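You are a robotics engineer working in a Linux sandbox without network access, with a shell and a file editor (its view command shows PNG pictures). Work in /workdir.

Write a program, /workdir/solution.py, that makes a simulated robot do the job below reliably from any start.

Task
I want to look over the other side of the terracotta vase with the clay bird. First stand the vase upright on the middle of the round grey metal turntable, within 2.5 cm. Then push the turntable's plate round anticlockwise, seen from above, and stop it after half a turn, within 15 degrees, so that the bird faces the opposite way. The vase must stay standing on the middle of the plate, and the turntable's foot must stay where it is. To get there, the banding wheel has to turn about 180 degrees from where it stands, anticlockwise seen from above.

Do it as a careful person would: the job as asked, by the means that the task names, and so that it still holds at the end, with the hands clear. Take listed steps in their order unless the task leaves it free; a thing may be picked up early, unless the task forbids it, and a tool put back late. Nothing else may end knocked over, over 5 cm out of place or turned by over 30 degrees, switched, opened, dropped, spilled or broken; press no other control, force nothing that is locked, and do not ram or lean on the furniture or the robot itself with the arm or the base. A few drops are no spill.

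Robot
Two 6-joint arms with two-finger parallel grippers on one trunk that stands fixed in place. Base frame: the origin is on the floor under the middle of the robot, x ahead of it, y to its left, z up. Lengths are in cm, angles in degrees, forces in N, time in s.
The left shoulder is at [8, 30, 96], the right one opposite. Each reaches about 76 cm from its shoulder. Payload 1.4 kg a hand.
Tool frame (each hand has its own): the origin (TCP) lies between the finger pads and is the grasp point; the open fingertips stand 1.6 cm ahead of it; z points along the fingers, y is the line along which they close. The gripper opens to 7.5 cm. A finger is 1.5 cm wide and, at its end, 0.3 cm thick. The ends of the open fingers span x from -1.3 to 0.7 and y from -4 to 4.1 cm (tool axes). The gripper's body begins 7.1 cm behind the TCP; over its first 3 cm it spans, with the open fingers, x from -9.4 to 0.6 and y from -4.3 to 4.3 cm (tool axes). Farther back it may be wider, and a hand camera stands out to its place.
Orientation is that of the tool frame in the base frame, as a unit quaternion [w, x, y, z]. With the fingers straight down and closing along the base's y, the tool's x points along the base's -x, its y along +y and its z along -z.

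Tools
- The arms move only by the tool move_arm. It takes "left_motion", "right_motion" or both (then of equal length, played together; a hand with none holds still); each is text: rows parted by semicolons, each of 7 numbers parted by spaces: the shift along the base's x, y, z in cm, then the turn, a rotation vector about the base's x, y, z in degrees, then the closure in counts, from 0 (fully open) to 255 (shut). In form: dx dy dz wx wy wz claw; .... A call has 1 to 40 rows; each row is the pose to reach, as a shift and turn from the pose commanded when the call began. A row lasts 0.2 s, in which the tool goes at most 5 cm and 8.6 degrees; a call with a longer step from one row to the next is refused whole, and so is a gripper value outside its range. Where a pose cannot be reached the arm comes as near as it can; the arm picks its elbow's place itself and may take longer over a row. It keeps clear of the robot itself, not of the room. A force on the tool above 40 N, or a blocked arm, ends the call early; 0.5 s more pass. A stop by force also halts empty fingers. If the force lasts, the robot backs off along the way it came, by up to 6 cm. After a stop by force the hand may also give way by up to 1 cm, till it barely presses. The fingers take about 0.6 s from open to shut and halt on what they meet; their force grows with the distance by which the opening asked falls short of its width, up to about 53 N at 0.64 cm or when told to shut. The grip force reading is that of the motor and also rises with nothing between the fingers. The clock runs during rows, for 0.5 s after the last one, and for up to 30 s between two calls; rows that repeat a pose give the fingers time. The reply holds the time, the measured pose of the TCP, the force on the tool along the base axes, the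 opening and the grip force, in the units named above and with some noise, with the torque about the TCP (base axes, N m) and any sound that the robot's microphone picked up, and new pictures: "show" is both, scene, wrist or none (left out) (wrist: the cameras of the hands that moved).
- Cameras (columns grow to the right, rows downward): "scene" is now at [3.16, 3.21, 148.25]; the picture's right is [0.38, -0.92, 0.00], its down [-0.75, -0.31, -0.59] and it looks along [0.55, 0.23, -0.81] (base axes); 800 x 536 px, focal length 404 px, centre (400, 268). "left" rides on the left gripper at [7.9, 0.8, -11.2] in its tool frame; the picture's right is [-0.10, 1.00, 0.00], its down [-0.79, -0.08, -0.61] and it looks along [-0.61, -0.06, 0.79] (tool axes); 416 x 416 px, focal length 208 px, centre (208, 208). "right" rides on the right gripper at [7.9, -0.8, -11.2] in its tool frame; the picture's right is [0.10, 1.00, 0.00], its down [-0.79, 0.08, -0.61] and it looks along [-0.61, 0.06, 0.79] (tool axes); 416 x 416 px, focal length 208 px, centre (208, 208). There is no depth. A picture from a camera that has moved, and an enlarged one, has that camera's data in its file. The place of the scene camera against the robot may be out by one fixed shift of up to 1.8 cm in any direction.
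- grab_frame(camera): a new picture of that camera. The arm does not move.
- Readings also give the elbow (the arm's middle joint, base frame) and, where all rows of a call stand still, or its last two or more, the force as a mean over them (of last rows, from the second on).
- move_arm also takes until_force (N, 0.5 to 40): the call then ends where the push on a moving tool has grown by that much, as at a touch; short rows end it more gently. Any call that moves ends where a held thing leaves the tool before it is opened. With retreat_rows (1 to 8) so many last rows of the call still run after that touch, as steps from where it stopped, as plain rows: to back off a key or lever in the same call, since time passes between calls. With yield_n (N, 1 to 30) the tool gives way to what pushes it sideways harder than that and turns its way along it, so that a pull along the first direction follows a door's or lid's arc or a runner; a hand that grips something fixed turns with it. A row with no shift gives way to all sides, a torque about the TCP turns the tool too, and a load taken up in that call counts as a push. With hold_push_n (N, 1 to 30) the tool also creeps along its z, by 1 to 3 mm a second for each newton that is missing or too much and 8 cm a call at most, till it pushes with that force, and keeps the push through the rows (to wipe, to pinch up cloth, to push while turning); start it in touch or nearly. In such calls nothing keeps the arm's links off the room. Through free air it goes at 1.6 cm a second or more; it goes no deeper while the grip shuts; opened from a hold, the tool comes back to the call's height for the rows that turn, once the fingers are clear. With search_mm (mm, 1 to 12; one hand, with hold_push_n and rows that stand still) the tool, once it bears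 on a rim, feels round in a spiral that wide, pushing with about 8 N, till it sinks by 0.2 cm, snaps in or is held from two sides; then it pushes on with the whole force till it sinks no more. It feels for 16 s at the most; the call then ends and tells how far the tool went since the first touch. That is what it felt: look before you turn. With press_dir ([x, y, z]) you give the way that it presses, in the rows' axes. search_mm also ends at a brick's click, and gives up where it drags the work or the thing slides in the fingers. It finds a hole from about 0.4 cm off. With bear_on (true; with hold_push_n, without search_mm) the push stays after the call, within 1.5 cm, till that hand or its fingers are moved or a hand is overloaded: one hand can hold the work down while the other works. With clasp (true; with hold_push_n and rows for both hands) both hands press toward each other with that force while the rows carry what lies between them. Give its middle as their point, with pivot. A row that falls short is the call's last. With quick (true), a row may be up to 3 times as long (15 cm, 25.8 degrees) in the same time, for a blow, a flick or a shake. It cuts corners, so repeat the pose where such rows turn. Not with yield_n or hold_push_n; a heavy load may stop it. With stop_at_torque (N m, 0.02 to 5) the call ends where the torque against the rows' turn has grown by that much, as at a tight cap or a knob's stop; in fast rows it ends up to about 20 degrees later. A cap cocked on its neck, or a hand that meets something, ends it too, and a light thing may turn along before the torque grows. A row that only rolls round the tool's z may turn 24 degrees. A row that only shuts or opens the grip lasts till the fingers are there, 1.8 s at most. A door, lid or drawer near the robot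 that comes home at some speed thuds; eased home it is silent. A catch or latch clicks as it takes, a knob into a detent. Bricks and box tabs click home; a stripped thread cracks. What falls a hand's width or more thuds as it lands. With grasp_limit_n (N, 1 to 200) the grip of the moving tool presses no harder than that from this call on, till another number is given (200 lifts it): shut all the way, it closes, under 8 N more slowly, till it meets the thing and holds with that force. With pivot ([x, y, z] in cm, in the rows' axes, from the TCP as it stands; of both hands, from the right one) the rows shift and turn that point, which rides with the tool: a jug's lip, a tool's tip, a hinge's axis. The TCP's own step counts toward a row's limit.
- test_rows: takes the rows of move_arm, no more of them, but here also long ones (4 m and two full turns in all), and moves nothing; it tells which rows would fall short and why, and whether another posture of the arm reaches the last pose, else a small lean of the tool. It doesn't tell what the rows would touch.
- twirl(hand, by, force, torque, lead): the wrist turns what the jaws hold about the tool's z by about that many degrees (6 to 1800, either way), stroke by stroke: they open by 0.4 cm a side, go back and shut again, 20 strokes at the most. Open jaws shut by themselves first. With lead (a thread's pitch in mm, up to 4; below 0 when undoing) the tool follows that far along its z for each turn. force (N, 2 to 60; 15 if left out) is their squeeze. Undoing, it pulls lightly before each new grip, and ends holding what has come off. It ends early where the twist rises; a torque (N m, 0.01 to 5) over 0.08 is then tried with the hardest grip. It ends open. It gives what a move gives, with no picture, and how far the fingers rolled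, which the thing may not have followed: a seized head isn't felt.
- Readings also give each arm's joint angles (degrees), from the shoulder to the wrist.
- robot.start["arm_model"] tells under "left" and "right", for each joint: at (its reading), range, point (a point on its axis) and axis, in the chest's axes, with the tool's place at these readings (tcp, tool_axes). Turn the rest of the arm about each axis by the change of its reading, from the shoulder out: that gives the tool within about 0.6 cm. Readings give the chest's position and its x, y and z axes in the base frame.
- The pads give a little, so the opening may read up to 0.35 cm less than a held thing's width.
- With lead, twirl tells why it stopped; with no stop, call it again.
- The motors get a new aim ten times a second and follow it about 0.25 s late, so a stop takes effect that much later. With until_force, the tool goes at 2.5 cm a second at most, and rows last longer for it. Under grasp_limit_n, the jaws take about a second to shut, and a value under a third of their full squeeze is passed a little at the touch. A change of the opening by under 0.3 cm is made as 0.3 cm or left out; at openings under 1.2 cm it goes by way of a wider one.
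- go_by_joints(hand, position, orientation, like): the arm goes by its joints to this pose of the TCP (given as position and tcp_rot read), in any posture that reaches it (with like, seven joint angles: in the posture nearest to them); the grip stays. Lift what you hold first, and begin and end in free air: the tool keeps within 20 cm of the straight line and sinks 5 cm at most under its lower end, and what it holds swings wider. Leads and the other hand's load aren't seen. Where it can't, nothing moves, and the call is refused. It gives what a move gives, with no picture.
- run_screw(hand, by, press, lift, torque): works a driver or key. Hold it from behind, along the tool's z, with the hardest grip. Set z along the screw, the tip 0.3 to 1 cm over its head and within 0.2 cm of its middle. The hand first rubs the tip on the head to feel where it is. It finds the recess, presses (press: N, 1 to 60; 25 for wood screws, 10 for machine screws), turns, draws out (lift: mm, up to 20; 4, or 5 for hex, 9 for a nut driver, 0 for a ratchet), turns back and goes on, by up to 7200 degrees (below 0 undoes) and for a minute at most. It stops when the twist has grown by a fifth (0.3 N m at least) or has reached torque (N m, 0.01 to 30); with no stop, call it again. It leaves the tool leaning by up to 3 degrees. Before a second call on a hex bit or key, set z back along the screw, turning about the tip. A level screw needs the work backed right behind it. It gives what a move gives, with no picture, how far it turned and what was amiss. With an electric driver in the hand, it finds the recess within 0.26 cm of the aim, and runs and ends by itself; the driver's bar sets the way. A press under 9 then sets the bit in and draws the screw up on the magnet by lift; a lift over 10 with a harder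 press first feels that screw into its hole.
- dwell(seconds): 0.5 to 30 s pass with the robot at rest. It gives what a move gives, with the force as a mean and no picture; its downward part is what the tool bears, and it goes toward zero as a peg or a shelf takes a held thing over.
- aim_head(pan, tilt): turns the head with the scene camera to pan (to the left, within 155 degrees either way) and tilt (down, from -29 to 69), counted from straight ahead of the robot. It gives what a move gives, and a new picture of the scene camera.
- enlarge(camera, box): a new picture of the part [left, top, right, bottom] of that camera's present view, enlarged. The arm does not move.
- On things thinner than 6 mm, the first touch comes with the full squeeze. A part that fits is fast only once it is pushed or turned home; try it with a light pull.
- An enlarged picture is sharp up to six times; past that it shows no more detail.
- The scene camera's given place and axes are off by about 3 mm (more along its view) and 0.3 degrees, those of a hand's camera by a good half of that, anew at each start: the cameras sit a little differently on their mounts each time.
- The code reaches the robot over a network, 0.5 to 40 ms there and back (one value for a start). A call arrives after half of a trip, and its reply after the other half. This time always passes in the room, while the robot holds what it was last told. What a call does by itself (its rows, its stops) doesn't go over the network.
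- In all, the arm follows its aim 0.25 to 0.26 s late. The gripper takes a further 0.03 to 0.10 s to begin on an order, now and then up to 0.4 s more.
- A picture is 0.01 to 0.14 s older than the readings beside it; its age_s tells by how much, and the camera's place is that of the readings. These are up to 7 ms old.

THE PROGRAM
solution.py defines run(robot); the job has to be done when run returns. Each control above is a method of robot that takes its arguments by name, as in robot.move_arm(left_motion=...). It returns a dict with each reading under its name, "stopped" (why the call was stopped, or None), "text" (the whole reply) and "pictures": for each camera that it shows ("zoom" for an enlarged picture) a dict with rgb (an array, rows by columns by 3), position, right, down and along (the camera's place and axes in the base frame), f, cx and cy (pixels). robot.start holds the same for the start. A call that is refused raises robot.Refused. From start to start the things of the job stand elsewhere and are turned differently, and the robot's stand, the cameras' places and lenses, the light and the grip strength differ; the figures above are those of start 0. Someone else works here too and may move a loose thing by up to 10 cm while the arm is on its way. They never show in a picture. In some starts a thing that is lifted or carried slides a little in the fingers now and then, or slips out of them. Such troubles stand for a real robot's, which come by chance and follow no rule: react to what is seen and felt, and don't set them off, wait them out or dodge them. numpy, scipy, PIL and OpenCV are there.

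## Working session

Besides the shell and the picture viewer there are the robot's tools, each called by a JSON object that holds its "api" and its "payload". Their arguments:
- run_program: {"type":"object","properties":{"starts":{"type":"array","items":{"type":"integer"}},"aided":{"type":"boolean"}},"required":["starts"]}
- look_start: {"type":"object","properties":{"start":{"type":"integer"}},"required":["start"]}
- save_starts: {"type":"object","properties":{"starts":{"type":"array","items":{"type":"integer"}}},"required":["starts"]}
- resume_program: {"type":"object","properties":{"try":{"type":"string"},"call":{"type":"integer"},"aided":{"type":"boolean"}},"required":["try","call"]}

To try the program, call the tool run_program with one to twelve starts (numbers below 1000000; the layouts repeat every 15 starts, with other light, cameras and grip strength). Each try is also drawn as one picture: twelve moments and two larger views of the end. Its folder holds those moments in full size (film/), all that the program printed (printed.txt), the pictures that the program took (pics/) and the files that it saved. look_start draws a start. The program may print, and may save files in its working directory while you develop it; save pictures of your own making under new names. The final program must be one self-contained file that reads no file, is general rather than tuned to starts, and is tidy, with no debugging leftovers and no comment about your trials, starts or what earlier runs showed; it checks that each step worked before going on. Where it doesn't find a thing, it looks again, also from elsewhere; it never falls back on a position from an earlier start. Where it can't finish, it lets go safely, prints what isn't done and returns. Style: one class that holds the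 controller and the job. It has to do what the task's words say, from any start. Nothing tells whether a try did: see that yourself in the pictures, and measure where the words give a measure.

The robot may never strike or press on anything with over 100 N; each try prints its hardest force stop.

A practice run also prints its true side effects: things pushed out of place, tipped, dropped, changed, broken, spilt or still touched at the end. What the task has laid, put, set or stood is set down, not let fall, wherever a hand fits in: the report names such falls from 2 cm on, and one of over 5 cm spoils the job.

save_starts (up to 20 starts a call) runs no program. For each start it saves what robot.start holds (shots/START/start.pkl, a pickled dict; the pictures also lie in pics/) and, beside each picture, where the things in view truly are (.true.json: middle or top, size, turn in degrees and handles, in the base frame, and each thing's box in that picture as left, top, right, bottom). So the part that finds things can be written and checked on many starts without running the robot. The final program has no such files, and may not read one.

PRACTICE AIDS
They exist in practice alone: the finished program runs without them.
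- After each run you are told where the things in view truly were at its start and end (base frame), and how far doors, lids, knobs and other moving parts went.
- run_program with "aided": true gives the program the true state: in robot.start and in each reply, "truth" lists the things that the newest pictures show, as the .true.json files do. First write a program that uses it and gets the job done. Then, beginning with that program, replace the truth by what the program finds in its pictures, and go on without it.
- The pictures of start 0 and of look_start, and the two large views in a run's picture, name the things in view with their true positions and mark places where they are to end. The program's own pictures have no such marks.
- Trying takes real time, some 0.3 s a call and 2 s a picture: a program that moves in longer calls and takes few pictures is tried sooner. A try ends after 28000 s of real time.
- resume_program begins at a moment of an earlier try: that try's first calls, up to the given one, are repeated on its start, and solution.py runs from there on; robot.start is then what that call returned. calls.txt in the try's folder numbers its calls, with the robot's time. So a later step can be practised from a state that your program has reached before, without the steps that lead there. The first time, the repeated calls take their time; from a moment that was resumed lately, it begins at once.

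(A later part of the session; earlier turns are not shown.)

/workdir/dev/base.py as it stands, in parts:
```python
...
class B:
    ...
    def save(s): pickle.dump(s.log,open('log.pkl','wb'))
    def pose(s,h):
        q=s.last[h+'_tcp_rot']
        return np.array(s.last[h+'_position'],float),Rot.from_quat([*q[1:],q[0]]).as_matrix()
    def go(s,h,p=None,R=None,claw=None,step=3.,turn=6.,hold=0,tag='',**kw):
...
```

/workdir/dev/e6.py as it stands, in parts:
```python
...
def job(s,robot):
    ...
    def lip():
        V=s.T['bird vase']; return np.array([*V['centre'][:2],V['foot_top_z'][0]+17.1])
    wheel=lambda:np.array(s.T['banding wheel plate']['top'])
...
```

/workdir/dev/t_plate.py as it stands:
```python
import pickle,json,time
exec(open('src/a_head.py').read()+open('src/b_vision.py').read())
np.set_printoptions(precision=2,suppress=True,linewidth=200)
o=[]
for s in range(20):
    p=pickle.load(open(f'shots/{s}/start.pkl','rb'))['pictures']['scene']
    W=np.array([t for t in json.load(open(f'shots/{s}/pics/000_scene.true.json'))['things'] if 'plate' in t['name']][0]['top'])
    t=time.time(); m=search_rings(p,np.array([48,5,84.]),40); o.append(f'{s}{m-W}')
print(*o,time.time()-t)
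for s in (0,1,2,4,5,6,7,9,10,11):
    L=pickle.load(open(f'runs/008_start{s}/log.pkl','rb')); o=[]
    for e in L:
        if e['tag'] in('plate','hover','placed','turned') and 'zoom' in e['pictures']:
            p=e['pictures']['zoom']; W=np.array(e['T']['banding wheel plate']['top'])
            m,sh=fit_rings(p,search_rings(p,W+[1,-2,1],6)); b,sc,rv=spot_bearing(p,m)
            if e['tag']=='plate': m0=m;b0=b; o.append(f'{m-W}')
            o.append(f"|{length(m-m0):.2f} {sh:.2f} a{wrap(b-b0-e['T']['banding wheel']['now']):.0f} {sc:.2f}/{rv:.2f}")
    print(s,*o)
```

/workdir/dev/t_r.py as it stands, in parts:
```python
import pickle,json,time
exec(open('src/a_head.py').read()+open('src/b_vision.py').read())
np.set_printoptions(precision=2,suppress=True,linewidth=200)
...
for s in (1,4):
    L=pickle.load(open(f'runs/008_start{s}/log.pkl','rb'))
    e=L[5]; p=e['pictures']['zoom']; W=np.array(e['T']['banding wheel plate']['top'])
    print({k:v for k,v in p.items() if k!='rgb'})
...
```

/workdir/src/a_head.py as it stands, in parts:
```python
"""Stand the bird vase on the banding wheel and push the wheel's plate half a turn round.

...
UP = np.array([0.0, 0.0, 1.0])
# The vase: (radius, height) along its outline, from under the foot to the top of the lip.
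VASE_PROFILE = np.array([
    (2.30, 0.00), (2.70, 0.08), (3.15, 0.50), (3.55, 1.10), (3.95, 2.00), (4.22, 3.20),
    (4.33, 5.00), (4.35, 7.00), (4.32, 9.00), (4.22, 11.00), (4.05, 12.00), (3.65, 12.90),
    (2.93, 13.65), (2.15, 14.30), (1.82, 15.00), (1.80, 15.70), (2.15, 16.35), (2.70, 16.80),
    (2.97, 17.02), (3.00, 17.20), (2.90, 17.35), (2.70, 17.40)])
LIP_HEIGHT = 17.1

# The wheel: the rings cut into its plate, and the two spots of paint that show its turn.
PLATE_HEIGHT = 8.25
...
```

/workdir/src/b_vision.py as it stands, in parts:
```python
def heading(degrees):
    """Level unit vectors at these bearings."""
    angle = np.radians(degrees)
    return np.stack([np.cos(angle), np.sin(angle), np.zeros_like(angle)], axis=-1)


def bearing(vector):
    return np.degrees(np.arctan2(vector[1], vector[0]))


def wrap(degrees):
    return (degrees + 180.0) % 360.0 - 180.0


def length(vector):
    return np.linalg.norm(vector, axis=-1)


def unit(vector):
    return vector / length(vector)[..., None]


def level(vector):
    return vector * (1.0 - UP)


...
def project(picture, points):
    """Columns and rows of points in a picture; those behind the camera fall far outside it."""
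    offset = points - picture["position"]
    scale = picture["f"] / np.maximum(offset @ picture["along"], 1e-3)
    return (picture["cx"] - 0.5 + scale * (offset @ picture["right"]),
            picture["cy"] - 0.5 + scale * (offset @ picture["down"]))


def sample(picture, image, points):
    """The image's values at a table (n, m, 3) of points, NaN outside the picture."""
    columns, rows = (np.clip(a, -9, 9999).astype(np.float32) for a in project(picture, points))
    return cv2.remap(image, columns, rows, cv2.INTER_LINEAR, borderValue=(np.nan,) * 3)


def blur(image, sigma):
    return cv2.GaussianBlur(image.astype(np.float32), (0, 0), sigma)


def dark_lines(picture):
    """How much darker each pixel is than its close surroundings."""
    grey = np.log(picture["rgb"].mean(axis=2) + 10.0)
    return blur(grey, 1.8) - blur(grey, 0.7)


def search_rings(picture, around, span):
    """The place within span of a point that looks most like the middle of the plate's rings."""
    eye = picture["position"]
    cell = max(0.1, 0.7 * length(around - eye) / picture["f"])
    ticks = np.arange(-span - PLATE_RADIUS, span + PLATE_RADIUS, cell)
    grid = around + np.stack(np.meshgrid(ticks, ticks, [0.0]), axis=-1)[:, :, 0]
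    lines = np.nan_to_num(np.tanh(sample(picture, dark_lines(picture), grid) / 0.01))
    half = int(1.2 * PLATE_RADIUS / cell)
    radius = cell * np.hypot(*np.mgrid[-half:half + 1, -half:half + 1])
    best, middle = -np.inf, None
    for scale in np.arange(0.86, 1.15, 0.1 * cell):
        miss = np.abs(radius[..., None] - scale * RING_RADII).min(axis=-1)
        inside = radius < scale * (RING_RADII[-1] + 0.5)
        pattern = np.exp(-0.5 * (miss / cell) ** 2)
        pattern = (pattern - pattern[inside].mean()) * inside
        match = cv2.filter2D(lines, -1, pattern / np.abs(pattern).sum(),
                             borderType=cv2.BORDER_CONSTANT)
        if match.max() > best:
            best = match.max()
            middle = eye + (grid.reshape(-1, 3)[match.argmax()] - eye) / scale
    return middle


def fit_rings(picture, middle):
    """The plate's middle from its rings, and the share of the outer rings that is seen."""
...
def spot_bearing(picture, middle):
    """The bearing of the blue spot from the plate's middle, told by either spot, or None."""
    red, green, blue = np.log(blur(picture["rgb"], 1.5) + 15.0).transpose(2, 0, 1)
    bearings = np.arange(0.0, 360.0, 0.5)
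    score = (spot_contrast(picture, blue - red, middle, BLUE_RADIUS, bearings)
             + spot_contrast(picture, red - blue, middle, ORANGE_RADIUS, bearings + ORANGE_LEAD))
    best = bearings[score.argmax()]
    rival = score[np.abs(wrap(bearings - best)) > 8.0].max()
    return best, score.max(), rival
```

View /tmp/v.png

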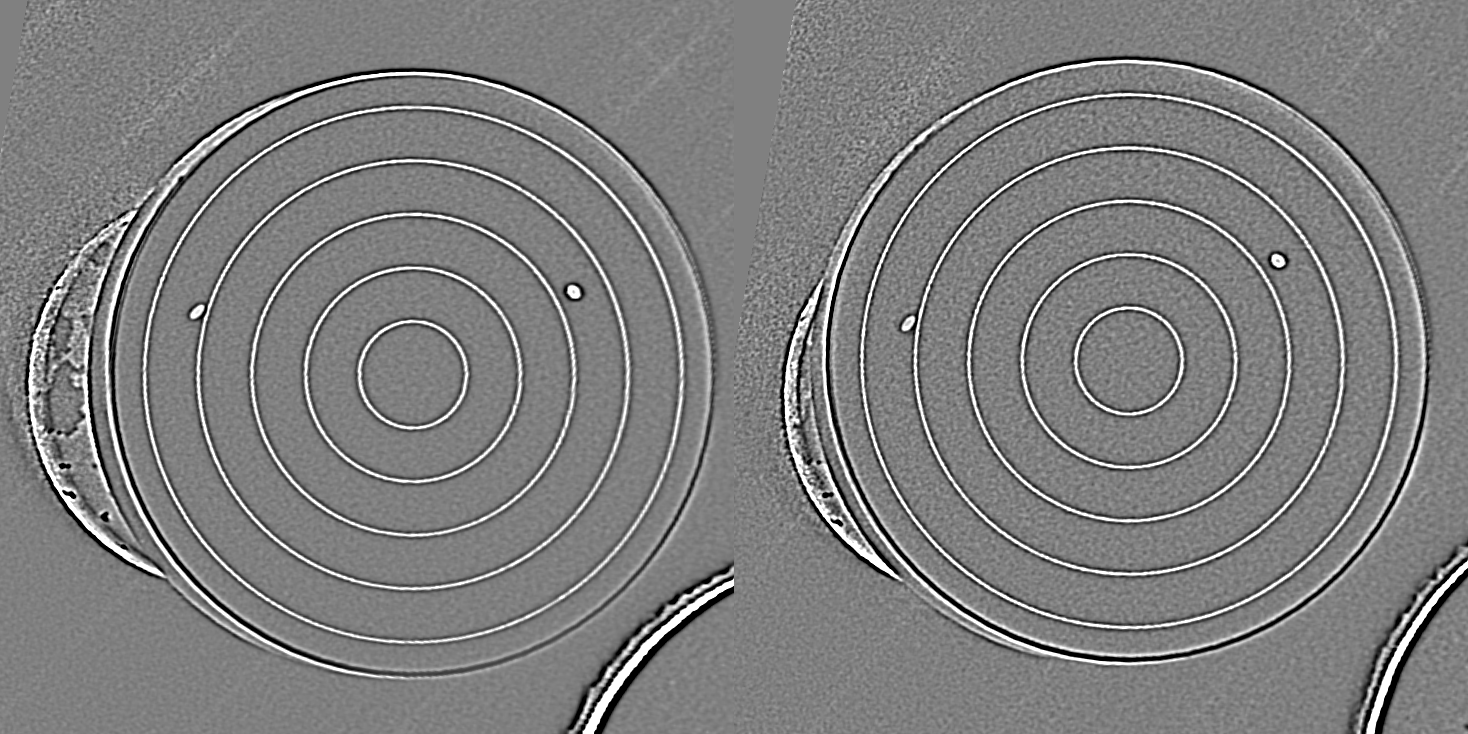

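```bash
cd /workdir && python - <<'E'
s=open('src/b_vision.py').read()
s=s.replace('''    cell = max(0.1, 0.7 * length(around - eye) / picture["f"])
''','''    pixel = length(around - eye) / picture["f"]
    cell = max(0.1, 0.7 * pixel)
''')
s=s.replace('''    lines = np.nan_to_num(np.tanh(sample(picture, dark_lines(picture), grid) / 0.01))
''','''    lines = blur(np.clip(dark_lines(picture) * pixel / 0.003, 0.0, 1.0), 0.4 * cell / pixel)
    lines = np.nan_to_num(sample(picture, lines, grid))
''')
open('src/b_vision.py','w').write(s)
E
python dev/t_plate.py
```

```text
0[ 0.41 -0.34  0.2 ] 1[1.32 0.23 0.11] 2[0.54 0.62 0.31] 3[-0.31  0.32  1.28] 4[ 1.08 -0.24 -0.02] 5[-0.22  0.12  1.27] 6[ 0.51 -0.69 -0.15] 7[-0.02 -0.32 -0.4 ] 8[-0.6  -0.17  1.02] 9[-0.06  0.11 -0.23] 10[ 0.9  -0.78  0.27] 11[0.55 1.24 0.12] 12[0.09 0.86 0.65] 13[-0.76 -0.08 -0.21] 14[-0.35 -0.52  0.24] 15[0.61 0.35 0.37] 16[ 0.08 -0.4  -0.25] 17[-0.31  0.17  0.79] 18[ 0.56 -0.78 -1.11] 19[ 0.55  1.1  -0.41] 0.2943081855773926
0 [ 0.45 -0.36  0.07] |0.00 1.00 a0 2.20/0.00 |0.01 0.71 a0 0.61/0.01 |0.01 0.69 a0 0.54/0.02 |0.01 0.57 a0 0.98/0.02 |0.04 0.63 a-1 0.78/0.03 |0.03 0.71 a-1 0.99/0.03
1 [1.14 0.24 0.32] |0.00 0.99 a0 2.30/0.01 |0.05 0.67 a0 1.01/0.03 |0.09 0.69 a0 0.94/0.02 |0.06 0.68 a-0 0.82/0.03 |0.11 0.73 a-0 1.44/0.01 |0.07 0.73 a-0 1.22/0.02
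2 [0.2  0.63 0.49] |0.00 1.00 a0 2.46/0.00 |0.04 0.71 a0 1.00/0.03 |0.04 0.72 a0 0.88/0.01 |0.03 0.74 a0 0.95/0.01 |0.04 0.74 a-0 1.65/0.02 |0.01 0.73 a-0 1.16/0.02
4 [ 0.83 -0.18  0.01] |0.00 1.00 a0 2.37/0.01 |0.01 0.54 a0 1.01/0.03 |0.00 0.74 a1 0.82/0.05 |0.01 0.71 a0 0.94/0.08 |0.02 0.63 a0 0.88/0.05 |0.04 0.62 a0 0.85/0.06
5 [-0.05  0.12  0.75] |0.00 1.00 a0 2.48/0.01 |0.01 0.71 a0 0.74/0.03 |0.01 0.69 a0 0.93/0.02 |0.01 0.69 a0 0.88/0.01 |0.01 0.68 a0 0.89/0.02 |0.01 0.68 a0 0.90/0.03
6 [ 0.29 -0.63  0.04] |0.00 1.00 a0 2.39/0.01 |0.12 0.66 a0 0.91/0.02 |0.01 0.70 a0 0.87/0.08 |0.10 0.67 a0 0.99/0.03 |0.03 0.68 a-0 1.07/0.04 |0.07 0.68 a-1 1.25/0.08
7 [ 0.46 -0.27 -0.91] |0.00 1.00 a0 2.56/0.01 |0.03 0.73 a0 0.80/0.01 |0.03 0.74 a0 0.70/0.02 |0.03 0.64 a0 0.98/0.03 |0.06 0.63 a-1 1.23/0.02 |0.03 0.69 a-1 1.25/0.04
9 [-0.19  0.09 -0.19] |0.00 1.00 a0 2.47/0.01 |0.01 0.65 a0 0.80/0.04 |0.05 0.72 a0 0.36/0.02 |0.04 0.68 a0 1.01/0.03 |0.05 0.63 a-1 1.08/0.02 |0.08 0.65 a-1 1.14/0.05
10 [ 0.78 -0.75  0.54] |0.00 1.00 a0 2.69/0.00 |0.03 0.70 a0 1.06/0.01 |0.05 0.70 a0 0.65/0.03 |0.02 0.70 a0 1.08/0.02 |0.03 0.73 a-0 1.22/0.02 |0.09 0.66 a-1 1.39/0.00
11 [0.73 1.11 0.01] |0.00 1.00 a0 2.70/0.01 |0.01 0.56 a0 1.19/0.03 |0.00 0.72 a0 1.04/0.01 |0.03 0.71 a-0 1.09/0.03 |0.04 0.65 a-158 0.03/0.01 |0.08 0.54 a-40 0.05/0.04
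```

```bash
cd /workdir && python - <<'E'
s=open('src/b_vision.py').read()
s=s.replace('''    best = bearings[score.argmax()]
    rival = score[np.abs(wrap(bearings - best)) > 8.0].max()
    return best, score.max(), rival
''','''    best = bearings[score.argmax()]
    rival = score[np.abs(wrap(bearings - best)) > 8.0].max()
    return best if score.max() > max(0.15, 2.0 * rival) else None
''')
open('src/b_vision.py','w').write(s)
E
cat > src/c_vase.py <<'E'
def terracotta(picture):
    """How much each pixel has the vase's colour, from 0 to 1."""
    red, green, blue = blur(picture["rgb"], 0.8).transpose(2, 0, 1)
    return (np.clip(((red - green) / (red + 10.0) - 0.1) / 0.2, 0.0, 1.0)
            * np.clip(((red - blue) / (red + 10.0) - 0.2) / 0.45, 0.0, 1.0))


def vase_outline(picture, foot, axis):
    """Points of the vase that lie on its outline in a picture, and their outward normals."""
    run = np.r_[0.0, np.cumsum(length(np.diff(VASE_PROFILE, axis=0)))]
    curve = CubicSpline(run, VASE_PROFILE)
    ticks = np.linspace(0.0, run[-1], 160)
    radius, height = curve(ticks).T[..., None, None]
    widening, rise = unit(curve(ticks, 1)).T[..., None, None]
    across = unit(np.cross(axis, foot - picture["position"]))
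    outward = heading(np.arange(0.0, 360.0, 3.0)) @ [across, np.cross(axis, across), axis]
    points = foot + height * axis + radius * outward
    normals = rise * outward - widening * axis
    facing = np.sum(normals * (points - picture["position"]), axis=-1) < 0.0
    edge = (facing != np.roll(facing, 1, axis=1)) | (facing != np.r_[facing[:1], facing[:-1]])
    shape = np.zeros(picture["rgb"].shape[:2], np.float32)
    for ring in np.clip(np.stack(project(picture, points), axis=-1), -3000, 3000):
        cv2.fillConvexPoly(shape, np.round(ring).astype(np.int32), 1.0)
    shape = cv2.morphologyEx(shape, cv2.MORPH_CLOSE, np.ones((5, 5)))
    free = np.nan_to_num(sample(picture, shape, points + 0.35 * normals)) < 0.5
    return points[edge & free], normals[edge & free]


def search_vase(picture, foot, span, rise):
    """The place for the foot, within span sideways and rise upwards, that fits the colours best."""
    colour = terracotta(picture)
    for step in (1.0, 0.35):
        points, normals = (a[::6] for a in vase_outline(picture, foot, UP))
        if len(points) == 0:
            break
        sideways, upwards = (step * np.arange(-(a // step), a // step + 1) for a in (span, rise))
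        shifts = np.stack(np.meshgrid(sideways, sideways, upwards), axis=-1).reshape(-1, 1, 3)
        inner, outer = (sample(picture, colour, shifts + points + side * step * normals)
                        for side in (-1.0, 1.0))
        foot = foot + shifts[np.nansum(inner - outer, axis=1).argmax(), 0]
        span, rise = 2.2, min(rise, 1.5)
    return foot


def edge_offsets(picture, colour, points, normals, width):
    """How far along each normal the vase's edge is seen, and whether one is seen there at all."""
    steps = np.arange(-width - 0.3, width + 0.31, 0.03)
    probes = points[:, None] + normals[:, None] * steps[:, None]
    tone = np.sqrt(sample(picture, blur(picture["rgb"], 0.8), probes) + 10.0)
    clay = sample(picture, colour, probes)
    sharpness = length(tone[:, 12:-8] - tone[:, 8:-12])
    strength = np.nan_to_num(sharpness * (clay[:, :-20] - clay[:, 20:]))
    return steps[10:-10][strength.argmax(axis=1)], strength.max(axis=1) > 0.4


def fit_vase(picture, foot, axis, give):
    """The vase's foot and axis fitted to its outline, and the share of the outline that is seen.

    give: how far the foot's x, y, z and the axis' lean may be expected to be off.
    """
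    colour = terracotta(picture)
    stiffness = np.diag(0.5 / np.r_[give[:3], np.radians([give[3]] * 2)])
    total = np.zeros(5)
    for width in (0.9, 0.6, 0.3, 0.3):
        points, normals = vase_outline(picture, foot, axis)
        if len(points) == 0:
            return foot, axis, 0.0
        miss, seen = edge_offsets(picture, colour, points, normals, width)
        design = np.column_stack([normals, np.cross(points - foot, normals)[:, :2]])
        change = np.zeros(5)
        for spread in width * np.array([1.0, 0.5, 0.3, 0.3]):
            weight = seen / (1.0 + ((miss - design @ change) / spread) ** 2)
            change = np.linalg.lstsq(np.r_[design * weight[:, None], stiffness],
                                     np.r_[miss * weight, -stiffness @ total], rcond=None)[0]
        total += change
        foot = foot + change[:3]
        axis = Rotation.from_rotvec([*change[3:], 0.0]).apply(axis)
    return foot, axis, np.mean(seen & (np.abs(miss - design @ change) < 0.1))


E
cat > dev/lib.py <<'E'
import pickle,json,time,glob,sys
exec(''.join(open(f).read() for f in sorted(glob.glob('/workdir/src/[a-d]_*.py'))))
np.set_printoptions(precision=2,suppress=True,linewidth=200)
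from PIL import Image, ImageDraw
def draw(p,foot,axis,label=''):
    im=p['rgb'].copy(); P,N=vase_outline(p,foot,axis)
    miss,seen=edge_offsets(p,terracotta(p),P,N,.3)
    for u,v,ok in zip(*project(p,P),seen&(abs(miss)<.1)):
        if 0<=u<im.shape[1]-1 and 0<=v<im.shape[0]-1: cv2.circle(im,(int(round(u)),int(round(v))),int(im.shape[1]>500),(0,255,0) if ok else (255,0,255),-1)
    im=Image.fromarray(im); ImageDraw.Draw(im).text((2,2),label,fill=(0,0,255)); return im
def show(ims,cols,sc=1):
    w=int(max(i.width for i in ims)*sc);h=int(max(i.height for i in ims)*sc)
    M=Image.new('RGB',(w*cols,h*((len(ims)+cols-1)//cols)))
    for k,i in enumerate(ims):
        s=min(w/i.width,h/i.height); M.paste(i.resize((int(i.width*s),int(i.height*s)),Image.LANCZOS),((k%cols)*w,(k//cols)*h))
    M.save('/tmp/v.png')
def tfoot(e):
    V=e['T']['bird vase']; return np.array([*V['centre'][:2],V['foot_top_z'][0]])
def tpose(e,h):
    q=e['state'][h+'_tcp_rot']; return np.array(e['state'][h+'_position']),Rotation.from_quat([*q[1:],q[0]]).as_matrix()
E
cat > dev/t_vase.py <<'E'
exec(open('dev/lib.py').read())
L=pickle.load(open(f'runs/008_start{sys.argv[1]}/log.pkl','rb')); ims=[]
for i in (6,7,9,10,13,19,22,25,29,30,31,39):
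    e=L[i]; (h,p),=e['pictures'].items(); F=tfoot(e); t=time.time()
    f=search_vase(p,F,5,3); f1,a,sh=fit_vase(p,f,UP,[3,3,3,6])
    P,R=tpose(e,h)
    print(i,e['tag'],f-F,f1-F,np.degrees(a[:2]),'%.2f'%sh,'lip err',f1+a*17.1-F-UP*17.1,'tool',R.T@(f1+a*17.1-P),'%.2f'%(time.time()-t))
    ims.append(draw(p,f1,a,e['tag']))
show(ims,4,.9)
E
python dev/t_vase.py 1
```

```text
6 pre0 [ 0.95 -1.95 -1.95] [-0.21 -1.56 -1.63] [ 2.38 -0.06] 0.44 lip err [ 0.5  -1.58 -1.64] tool [ 6.15 -1.42 14.1 ] 0.04
7 pre1 [ 1.9  -2.25 -1.65] [ 0.   -1.62 -1.44] [1.95 0.88] 0.40 lip err [ 0.58 -1.36 -1.45] tool [-0.43 -1.26 10.17] 0.04
9 pre2 [ 1.25 -1.6  -1.3 ] [-0.02 -1.41 -1.25] [1.8 1.3] 0.57 lip err [ 0.52 -1.02 -1.26] tool [-1.08 -0.41  4.98] 0.04
10 in [ 0.95 -1.3  -1.  ] [-0.24 -0.91 -1.1 ] [ 3.01 -0.22] 0.53 lip err [ 0.66 -0.98 -1.13] tool [-1.11 -0.47  0.96] 0.04
13 lift [ 0.95 -1.3  -0.65] [-0.22 -0.96 -0.85] [2.99 0.49] 0.51 lip err [ 0.67 -0.82 -0.88] tool [-1.04 -0.2   0.81] 0.04
19 hover [ 1.3  -0.3  -0.65] [-0.15  0.19 -0.83] [2.87 0.23] 0.54 lip err [ 0.71  0.25 -0.86] tool [-1.03 -0.22  0.81] 0.04
22 unload [ 0.95  0.05 -1.  ] [-0.3   0.38 -1.11] [ 3.42 -0.46] 0.53 lip err [ 0.72  0.24 -1.14] tool [-0.97 -0.19  0.7 ] 0.04
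25 back [ 0.95 -0.3  -2.  ] [-0.07  0.6  -1.92] [ 1.88 -2.03] 0.44 lip err [ 0.49 -0.   -1.94] tool [ 0.41 -0.66  9.23] 0.04
29 look [0.65 1.6  0.05] [-0.31  0.33 -0.38] [-0.55  1.42] 0.45 lip err [-0.47  0.76 -0.39] tool [ -0.65 -20.6    6.54] 0.04
30 out [1.3  0.65 0.35] [-0.25  0.12 -0.35] [1.15 1.77] 0.39 lip err [ 0.09  0.65 -0.36] tool [  1.16 -20.25   3.78] 0.04
31 over [ 3.1   1.05 -0.05] [ 3.07  0.81 -1.02] [-0.51  1.62] 0.19 lip err [ 2.92  1.3  -1.03] tool [  0.48 -19.73   3.14] 0.04
39 press [3.3  2.35 0.  ] [ 2.74  2.02 -0.62] [-0.72  0.35] 0.14 lip err [ 2.53  2.12 -0.63] tool [ -0.17 -22.15   2.51] 0.04
```

View /tmp/v.png

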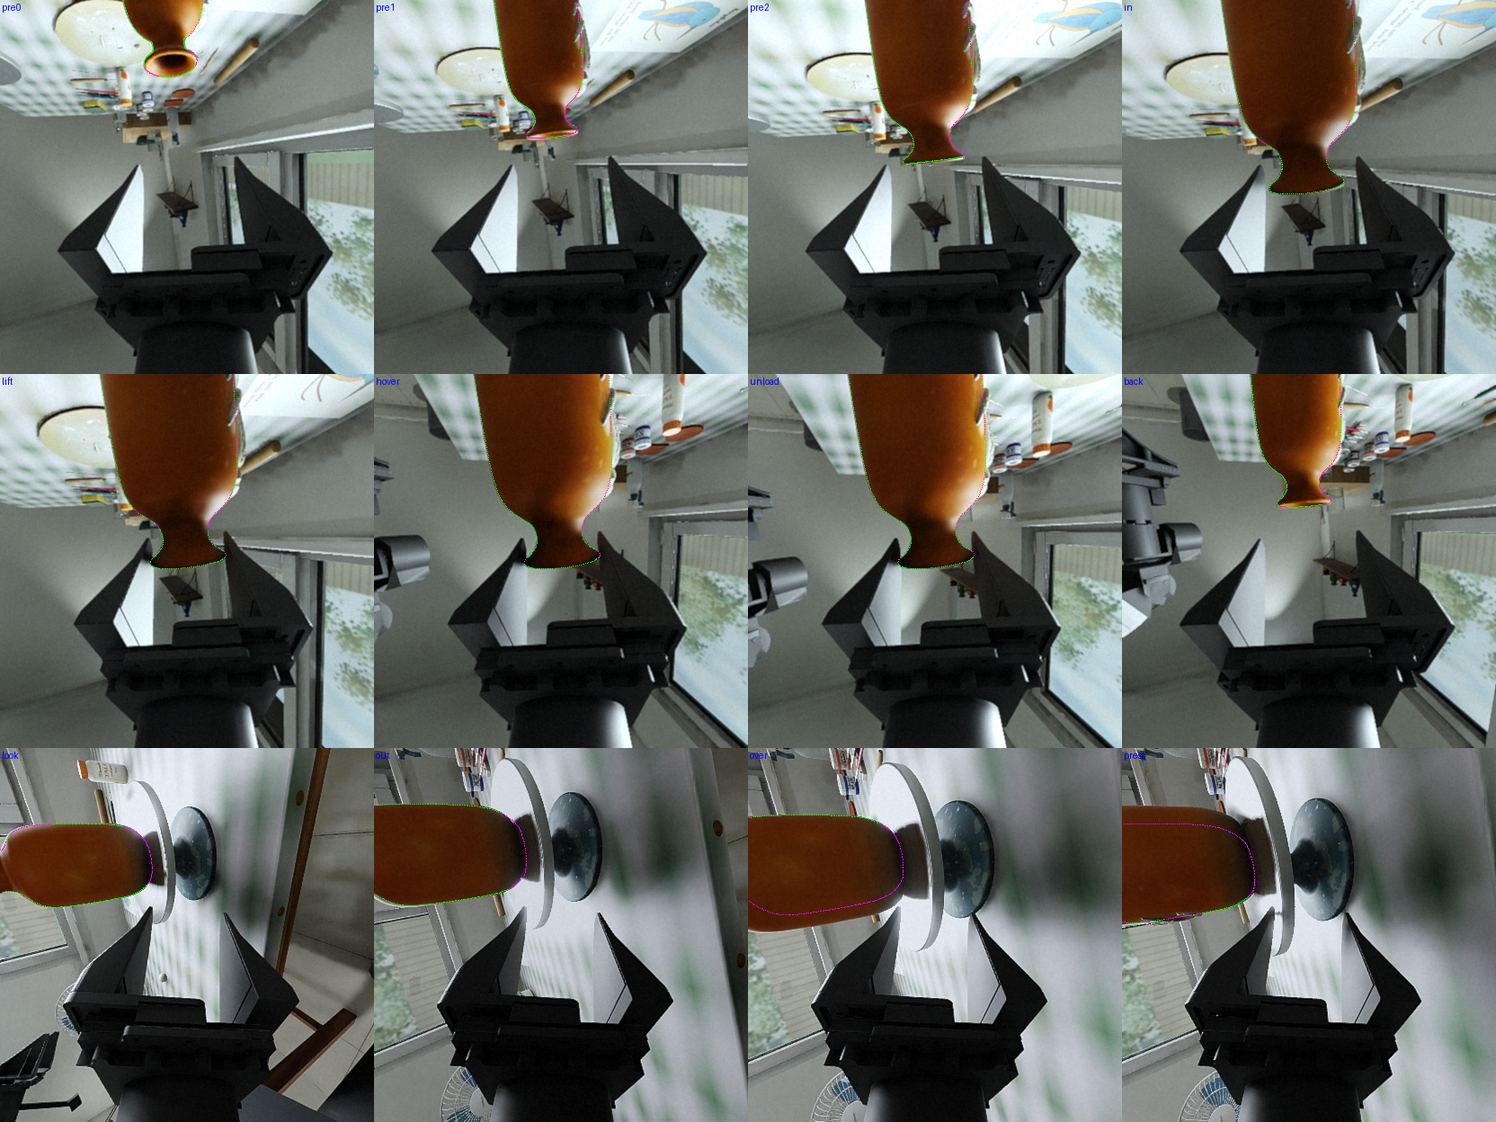

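```bash
cd /workdir && python - <<'E'
s=open('src/c_vase.py').read()
s=s.replace('''        foot = foot + shifts[np.nansum(inner - outer, axis=1).argmax(), 0]
''','''        in_view = np.isfinite(inner - outer).sum(axis=1)
        score = np.nansum(inner - outer, axis=1) / np.maximum(in_view, 0.35 * len(points))
        foot = foot + shifts[score.argmax(), 0]
''')
s=s.replace('''    strength = np.nan_to_num(sharpness * (clay[:, :-20] - clay[:, 20:]))
''','''    strength = np.nan_to_num(sharpness * (0.3 + clay[:, :-20]) * (1.1 - clay[:, 20:]))
''').replace('> 0.4\n','> 0.5\n')
open('src/c_vase.py','w').write(s)
E
cat > dev/t_prof.py <<'E'
exec(open('dev/lib.py').read())
D=[]
for s in (0,1,2,4,5,6,7,9,10,11):
    L=pickle.load(open(f'runs/008_start{s}/log.pkl','rb'))
    e=L[5]; W=np.array(e['T']['banding wheel plate']['top']); p=e['pictures']['zoom']; off=fit_rings(p,search_rings(p,W,4))[0]-W
    for i in (4,27,35,43,50,6,7,9,10,19,25,29,30):
        e=L[i]; (h,p),=e['pictures'].items(); F=tfoot(e)
        if h=='zoom': g=[3,3,.001,.001]; f=search_vase(p,F+off,3,0)
        else: g=[3,3,3,6]; f=search_vase(p,F,4,3)
        f,a,sh=fit_vase(p,f,UP,g); D.append([p,f,a,g,sh,i])
print(np.array([d[4] for d in D]).reshape(10,-1))
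for it in range(5):
    run=np.r_[0.0, np.cumsum(length(np.diff(VASE_PROFILE, axis=0)))]; cv=CubicSpline(run,VASE_PROFILE); tt=np.linspace(0,run[-1],600); C=cv(tt); n=len(run)
    Bs=CubicSpline(run,np.eye(n))(tt); H=np.eye(n)*20; b=np.zeros(n)
    for d in D:
        p,f,a,g,sh,i=d; f,a,sh=fit_vase(p,f,a,g); d[1:3]=f,a; d[4]=sh
        P,N=vase_outline(p,f,a); miss,seen=edge_offsets(p,terracotta(p),P,N,.4)
        h=(P-f)@a; r=length(P-f-h[:,None]*a); k=length(np.c_[r,h][:,None]-C).argmin(1)
        w=(seen/(1+(miss/.12)**2))*(2 if g[2]<1 else 1)
        A=np.r_[np.c_[N,np.cross(P-f,N)[:,:2]]*w[:,None],np.diag(.5/np.r_[g[:3],np.radians([g[3]]*2)])]; Bm=np.r_[Bs[k]*w[:,None],np.zeros((5,n))]; y=np.r_[miss*w,np.zeros(5)]
        Q=np.linalg.qr(A)[0]; Bm-=Q@(Q.T@Bm); H+=Bm.T@Bm; b+=Bm.T@y
    x=np.linalg.solve(H,b); T=unit(cv(run,1)); VASE_PROFILE=VASE_PROFILE+x[:,None]*np.c_[T[:,1],-T[:,0]]
    print(it,np.array([d[4] for d in D]).reshape(10,-1).mean(0),abs(x).max())
print(', '.join('(%.2f, %.2f)'%tuple(v) for v in VASE_PROFILE))
show([draw(*D[k][:3]) for k in (0,14,8,11,56,47)],3,.65)
E
python dev/t_prof.py
```

```text
[[0.76 0.69 0.65 0.57 0.59 0.54 0.55 0.65 0.67 0.65 0.56 0.48 0.48]
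 [0.76 0.75 0.63 0.58 0.63 0.47 0.46 0.61 0.58 0.58 0.51 0.48 0.44]
 [0.58 0.67 0.53 0.7  0.71 0.48 0.46 0.61 0.53 0.56 0.61 0.24 0.05]
 [0.75 0.74 0.75 0.51 0.59 0.57 0.59 0.61 0.63 0.65 0.6  0.52 0.64]
 [0.57 0.67 0.66 0.67 0.67 0.51 0.53 0.66 0.71 0.67 0.62 0.51 0.45]
 [0.73 0.63 0.54 0.74 0.58 0.54 0.57 0.64 0.61 0.68 0.68 0.53 0.39]
 [0.74 0.58 0.49 0.74 0.74 0.59 0.59 0.58 0.56 0.57 0.59 0.4  0.37]
 [0.63 0.68 0.66 0.56 0.6  0.56 0.6  0.73 0.71 0.73 0.64 0.4  0.35]
 [0.66 0.46 0.71 0.78 0.69 0.54 0.56 0.57 0.65 0.67 0.53 0.4  0.07]
 [0.71 0.67 0.49 0.72 0.72 0.51 0.43 0.62 0.53 0.61 0.5  0.41 0.06]]
0 [0.69 0.66 0.61 0.65 0.65 0.53 0.54 0.63 0.62 0.63 0.59 0.45 0.34] 0.14694521106362082
1 [0.86 0.81 0.75 0.79 0.78 0.54 0.56 0.65 0.64 0.65 0.62 0.46 0.36] 0.07059678936602871
2 [0.89 0.86 0.81 0.85 0.84 0.54 0.56 0.66 0.63 0.65 0.62 0.45 0.35] 0.05853057118191545
3 [0.88 0.87 0.82 0.86 0.84 0.55 0.55 0.66 0.63 0.64 0.62 0.44 0.33] 0.047298743452039924
4 [0.87 0.87 0.83 0.86 0.85 0.55 0.56 0.65 0.63 0.64 0.6  0.43 0.31] 0.04320228797369524
(2.30, -0.00), (2.67, 0.15), (3.17, 0.50), (3.67, 1.04), (4.07, 1.96), (4.32, 3.19), (4.38, 5.00), (4.37, 7.00), (4.35, 9.00), (4.24, 11.00), (4.10, 12.01), (3.76, 12.97), (3.03, 13.78), (2.25, 14.39), (1.81, 15.00), (1.72, 15.72), (2.00, 16.47), (2.54, 17.03), (2.80, 17.21), (2.93, 17.24), (2.98, 17.42), (2.60, 17.59)
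```

View /tmp/v.png

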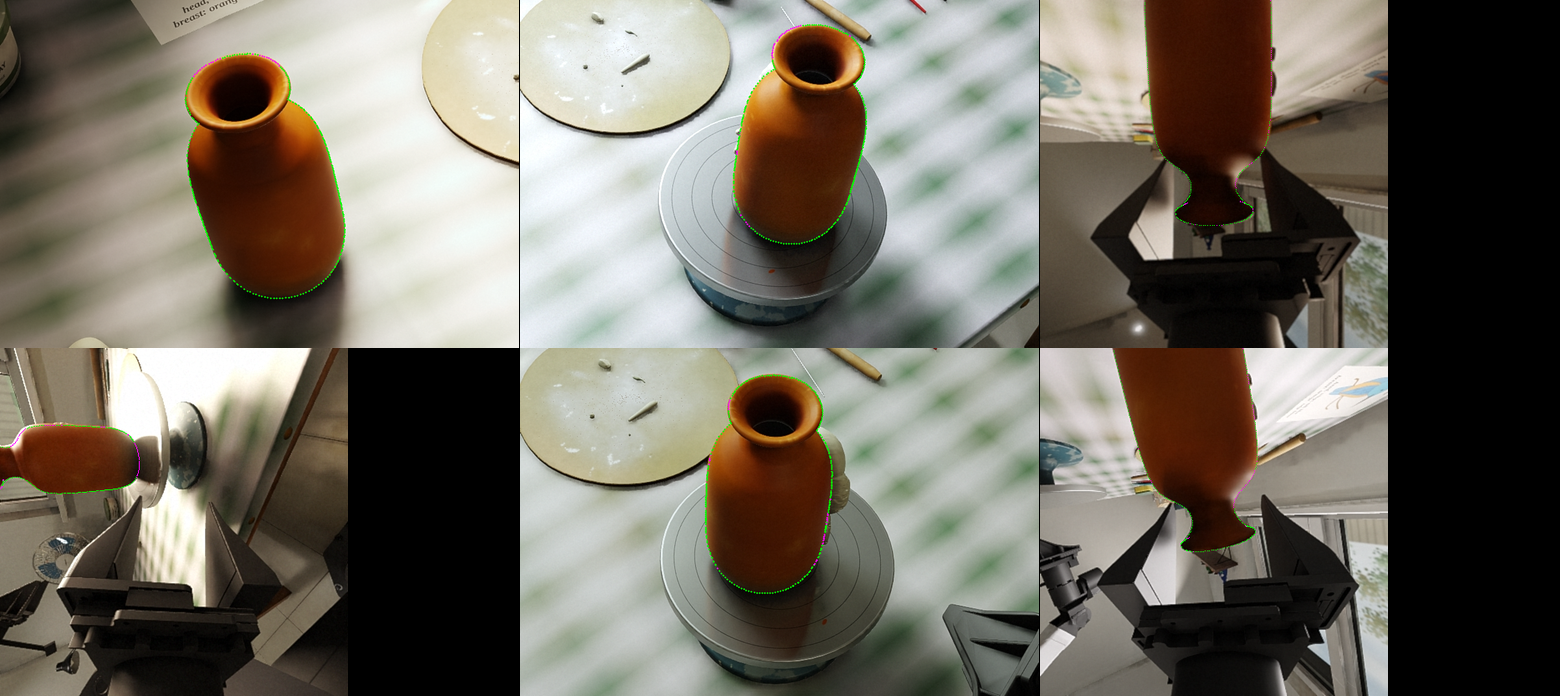

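```bash
cd /workdir && python - <<'E'
import re
s=open('src/a_head.py').read()
a=s.index('VASE_PROFILE = '); b=s.index('# The wheel')
s=s[:a]+'''VASE_PROFILE = np.array([
    (2.30, 0.00), (2.67, 0.15), (3.17, 0.50), (3.67, 1.04), (4.07, 1.96), (4.32, 3.19),
    (4.38, 5.00), (4.37, 7.00), (4.35, 9.00), (4.24, 11.00), (4.10, 12.01), (3.76, 12.96),
    (3.03, 13.76), (2.25, 14.37), (1.81, 15.00), (1.72, 15.70), (2.00, 16.44), (2.50, 16.94),
    (2.84, 17.14), (2.97, 17.32), (2.86, 17.49), (2.60, 17.55)])
LIP_HEIGHT = 17.3

'''+s[b:]
open('src/a_head.py','w').write(s)
s=open('src/c_vase.py').read()
a=s.index('def search_vase'); b=s.index('def edge_offsets')
s=s[:a]+'''def sight_axes(picture, places):
    """Upright axes at each place, the first of which points away from the camera."""
    away = unit(level(places - picture["position"]))
    return np.stack([away, np.cross(UP, away), np.broadcast_to(UP, away.shape)], axis=-2)


def search_vase(picture, foot, span, rise):
    """The place for the foot, within span sideways and rise upwards, that fits the colours best."""
    colour = terracotta(picture)
    for step in (1.0, 0.35):
        points, normals = (a[::5] for a in vase_outline(picture, foot, UP))
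        sideways, upwards = (step * np.arange(-(a // step), a // step + 1) for a in (span, rise))
        feet = foot + np.stack(np.meshgrid(sideways, sideways, upwards), axis=-1).reshape(-1, 3)
        turns = sight_axes(picture, foot).T @ sight_axes(picture, feet)
        inner, outer = (sample(picture, colour, feet[:, None] + (points - foot + side) @ turns)
                        for side in (-step * normals, step * normals))
        in_view = np.maximum(np.isfinite(inner - outer).sum(axis=1), 0.35 * len(points))
        foot = feet[np.argmax(np.nansum(inner - outer, axis=1) / in_view)]
        span, rise = 2.2, min(rise, 1.5)
    return foot


'''+s[b:]
s=s.replace('''        if len(points) == 0:
            return foot, axis, 0.0
''','''        if len(points) == 0:
            return foot, axis, 0.0
''').replace('''    return foot, axis, np.mean(seen & (np.abs(miss - design @ change) < 0.1))
''','''    in_view = max(np.isfinite(sample(picture, colour, points[None])).sum(), 0.5 * len(points))
    return foot, axis, np.sum(seen & (np.abs(miss - design @ change) < 0.1)) / in_view
''')
open('src/c_vase.py','w').write(s)
E
cat > src/d_arm.py <<'E'
def hand_rotation(azimuth, pitch, roll=0.0):
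    """The tool's orientation when its fingers point along a bearing, pitch degrees downwards."""
    return Rotation.from_euler("ZYZ", [azimuth, 90.0 + pitch, roll], degrees=True)


def arm_in_base(start, hand):
    """An arm's model in the base frame."""
    arm = {key: np.array(start["arm_model"][hand][key], float)
           for key in ("at", "range", "point", "axis", "tcp", "tool_axes")}
    for key in ("point", "axis", "tcp", "tool_axes"):
        arm[key] = arm[key] @ start["chest axes"]
    for key in ("point", "tcp"):
        arm[key] += start["chest position"]
    return arm


def tool_pose(arm, angles):
    """The tool's position and orientation at these joint angles, and their rates per radian."""
    turn, shift, axes, points = np.eye(3), np.zeros(3), [], []
    joints = Rotation.from_rotvec(arm["axis"] * (angles - arm["at"])[:, None], degrees=True)
    for joint, axis, point in zip(joints.as_matrix(), arm["axis"], arm["point"]):
        axes.append(turn @ axis)
        points.append(turn @ point + shift)
        turn, shift = turn @ joint, shift + turn @ (point - joint @ point)
    position = turn @ arm["tcp"] + shift
    rates = np.hstack([np.cross(axes, position - points), axes]).T
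    return position, Rotation.from_matrix(turn @ arm["tool_axes"].T), rates


def joint_angles(arm, position, rotation):
    """The joint angles that come nearest to a pose, and whether they reach it."""
    angles = arm["at"]
    weight = np.repeat([1.0, 30.0], 3)
    for _ in range(30):
        place, turn, rates = tool_pose(arm, angles)
        miss = weight * np.r_[position - place, (rotation * turn.inv()).as_rotvec()]
        if length(miss) < 0.02:
            return angles, True
        change = np.degrees(np.linalg.lstsq(rates * weight[:, None], miss, rcond=0.01)[0])
        angles = np.clip(angles + change / max(1.0, length(change) / 30.0), *arm["range"].T)
    return angles, False


def allow_for_sag(arm, position, rotation, load):
    """The pose to command so that the tool stands at this one with a load pulling it down."""
    if load == 0.0:
        return position, rotation
    angles, _ = joint_angles(arm, position, rotation)
    place, turn, rates = tool_pose(arm, angles)
    raised, turned, _ = tool_pose(arm, angles + np.degrees(load * rates[2] / JOINT_STIFFNESS))
    return position + raised - place, turned * turn.inv() * rotation


E
cat > dev/t_ik.py <<'E'
exec(open('dev/lib.py').read())
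st=pickle.load(open('shots/0/start.pkl','rb'))
A=arm_in_base(st,'right'); print(A['range'].T, A['point'][0], hand_rotation(0,90).as_quat())
print(set(str(pickle.load(open(f'shots/{s}/start.pkl','rb'))['chest position']) for s in range(20)))
for s in range(15):
    T={t['name']:t for t in json.load(open(f'shots/{s}/pics/000_scene.true.json'))['things']}
    print(s,T['banding wheel plate']['top'],T.get('bird vase',{}).get('centre'),end='; ')
print()
def margin(A,p,R):
    q,ok=joint_angles(A,p,R); m=np.minimum(q-A['range'][:,0],A['range'][:,1]-q); m[2]=99
    return (m.min() if ok else -1),m.argmin()
tipo=np.array([0,-2,1.5])
for pitch in (35,45,55):
  for side in (0,20):
    o=[]
    for W in [(36,-12,83),(40,-10,83),(40,-10,86),(40,3,86),(52,-10,86),(52,3,86),(58,8,86)]:
        W=np.array(W,float); a0=bearing(W-A['point'][0]); R=hand_rotation(a0,pitch,-90)
        ms=[margin(A,W-r*heading(a0+side+b)+UP*z-R.apply(tipo),R) for r,b,z in [(13,0,9),(13,0,3),(7.3,-35,-2),(7.3,35,-2),(7.3,0,-2),(7.3,35,3),(7.3,-35,3)]]
        o.append('%d(j%d)/%d(j%d)'%(*ms[0],*min(ms[1:])))
    print(pitch,side,*o)
E
python dev/t_ik.py
```

```text
[[-148.  -88.    0.    2.  -88.    2. -118.]
 [ 173.  118.    0.  175.   88.  178.  118.]] [  5.99 -30.    91.92] [0. 1. 0. 0.]
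{'[0.0, 0.0, 96.0]', '[-0.0, 0.0, 95.99]', '[0.01, -0.01, 95.99]', '[-0.0, 0.01, 95.98]', '[0.0, -0.0, 95.98]', '[0.01, 0.01, 96.01]', '[-0.01, -0.0, 96.01]', '[0.0, -0.01, 95.99]', '[-0.01, 0.0, 96.01]', '[0.0, -0.0, 96.02]', '[0.01, -0.0, 95.98]', '[-0.0, -0.0, 96.0]', '[-0.01, 0.01, 96.01]', '[0.01, -0.01, 96.01]', '[0.02, 0.02, 96.0]', '[-0.02, -0.0, 96.0]', '[-0.01, 0.0, 96.0]', '[0.01, 0.01, 96.0]', '[0.01, -0.0, 95.99]'}
0 [46.8, -1.1, 84.4] [49.1, 28.3, 84.9]; 1 [49.5, -1.8, 84.8] [55.4, 35.8, 85.2]; 2 [52.3, -0.3, 83.3] [50.1, 31.1, 83.8]; 3 [46.7, -1.4, 84.5] [53.6, 31.3, 85.0]; 4 [40.6, -7.6, 83.6] [40.4, 24.7, 84.1]; 5 [44.6, 2.9, 84.9] [38.6, 26.3, 85.3]; 6 [46.7, -6.2, 84.7] [51.2, 32.7, 85.2]; 7 [45.9, -1.8, 83.4] [41.9, 19.8, 83.8]; 8 [49.3, -1.7, 85.2] [49.0, 20.0, 85.6]; 9 [51.9, -8.1, 84.1] [60.4, 24.1, 84.6]; 10 [46.4, -1.3, 84.2] [42.5, 17.1, 84.7]; 11 [42.9, -10.1, 85.2] [53.4, 15.2, 85.7]; 12 [50.1, 1.6, 83.3] [49.1, 27.7, 83.7]; 13 [46.1, -2.0, 84.5] [57.3, 34.4, 85.0]; 14 [47.9, -3.5, 83.8] [61.6, 32.5, 84.3]; 
35 0 2(j3)/-1(j3) 3(j3)/-1(j3) 9(j3)/-1(j3) 17(j3)/9(j3) 22(j3)/14(j3) 33(j6)/28(j6) 32(j6)/28(j6)
35 20 1(j3)/-1(j1) 2(j3)/-1(j3) 8(j3)/-1(j3) 18(j3)/9(j3) 22(j3)/15(j3) 27(j6)/26(j6) 27(j6)/26(j6)
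45 0 10(j3)/-1(j3) 12(j3)/1(j3) 19(j3)/6(j3) 28(j3)/18(j3) 32(j3)/23(j3) 34(j6)/28(j6) 32(j6)/28(j6)
45 20 9(j3)/-1(j3) 12(j3)/0(j3) 18(j3)/6(j3) 27(j6)/19(j3) 27(j6)/24(j3) 27(j6)/26(j6) 27(j6)/26(j6)
55 0 18(j3)/5(j3) 22(j3)/10(j3) 28(j3)/16(j3) 37(j6)/28(j6) 36(j6)/28(j6) 34(j6)/28(j6) 33(j6)/28(j6)
55 20 18(j3)/5(j3) 22(j3)/10(j3) 27(j6)/16(j3) 27(j6)/25(j6) 27(j6)/25(j6) 27(j6)/26(j6) 27(j6)/26(j6)
```

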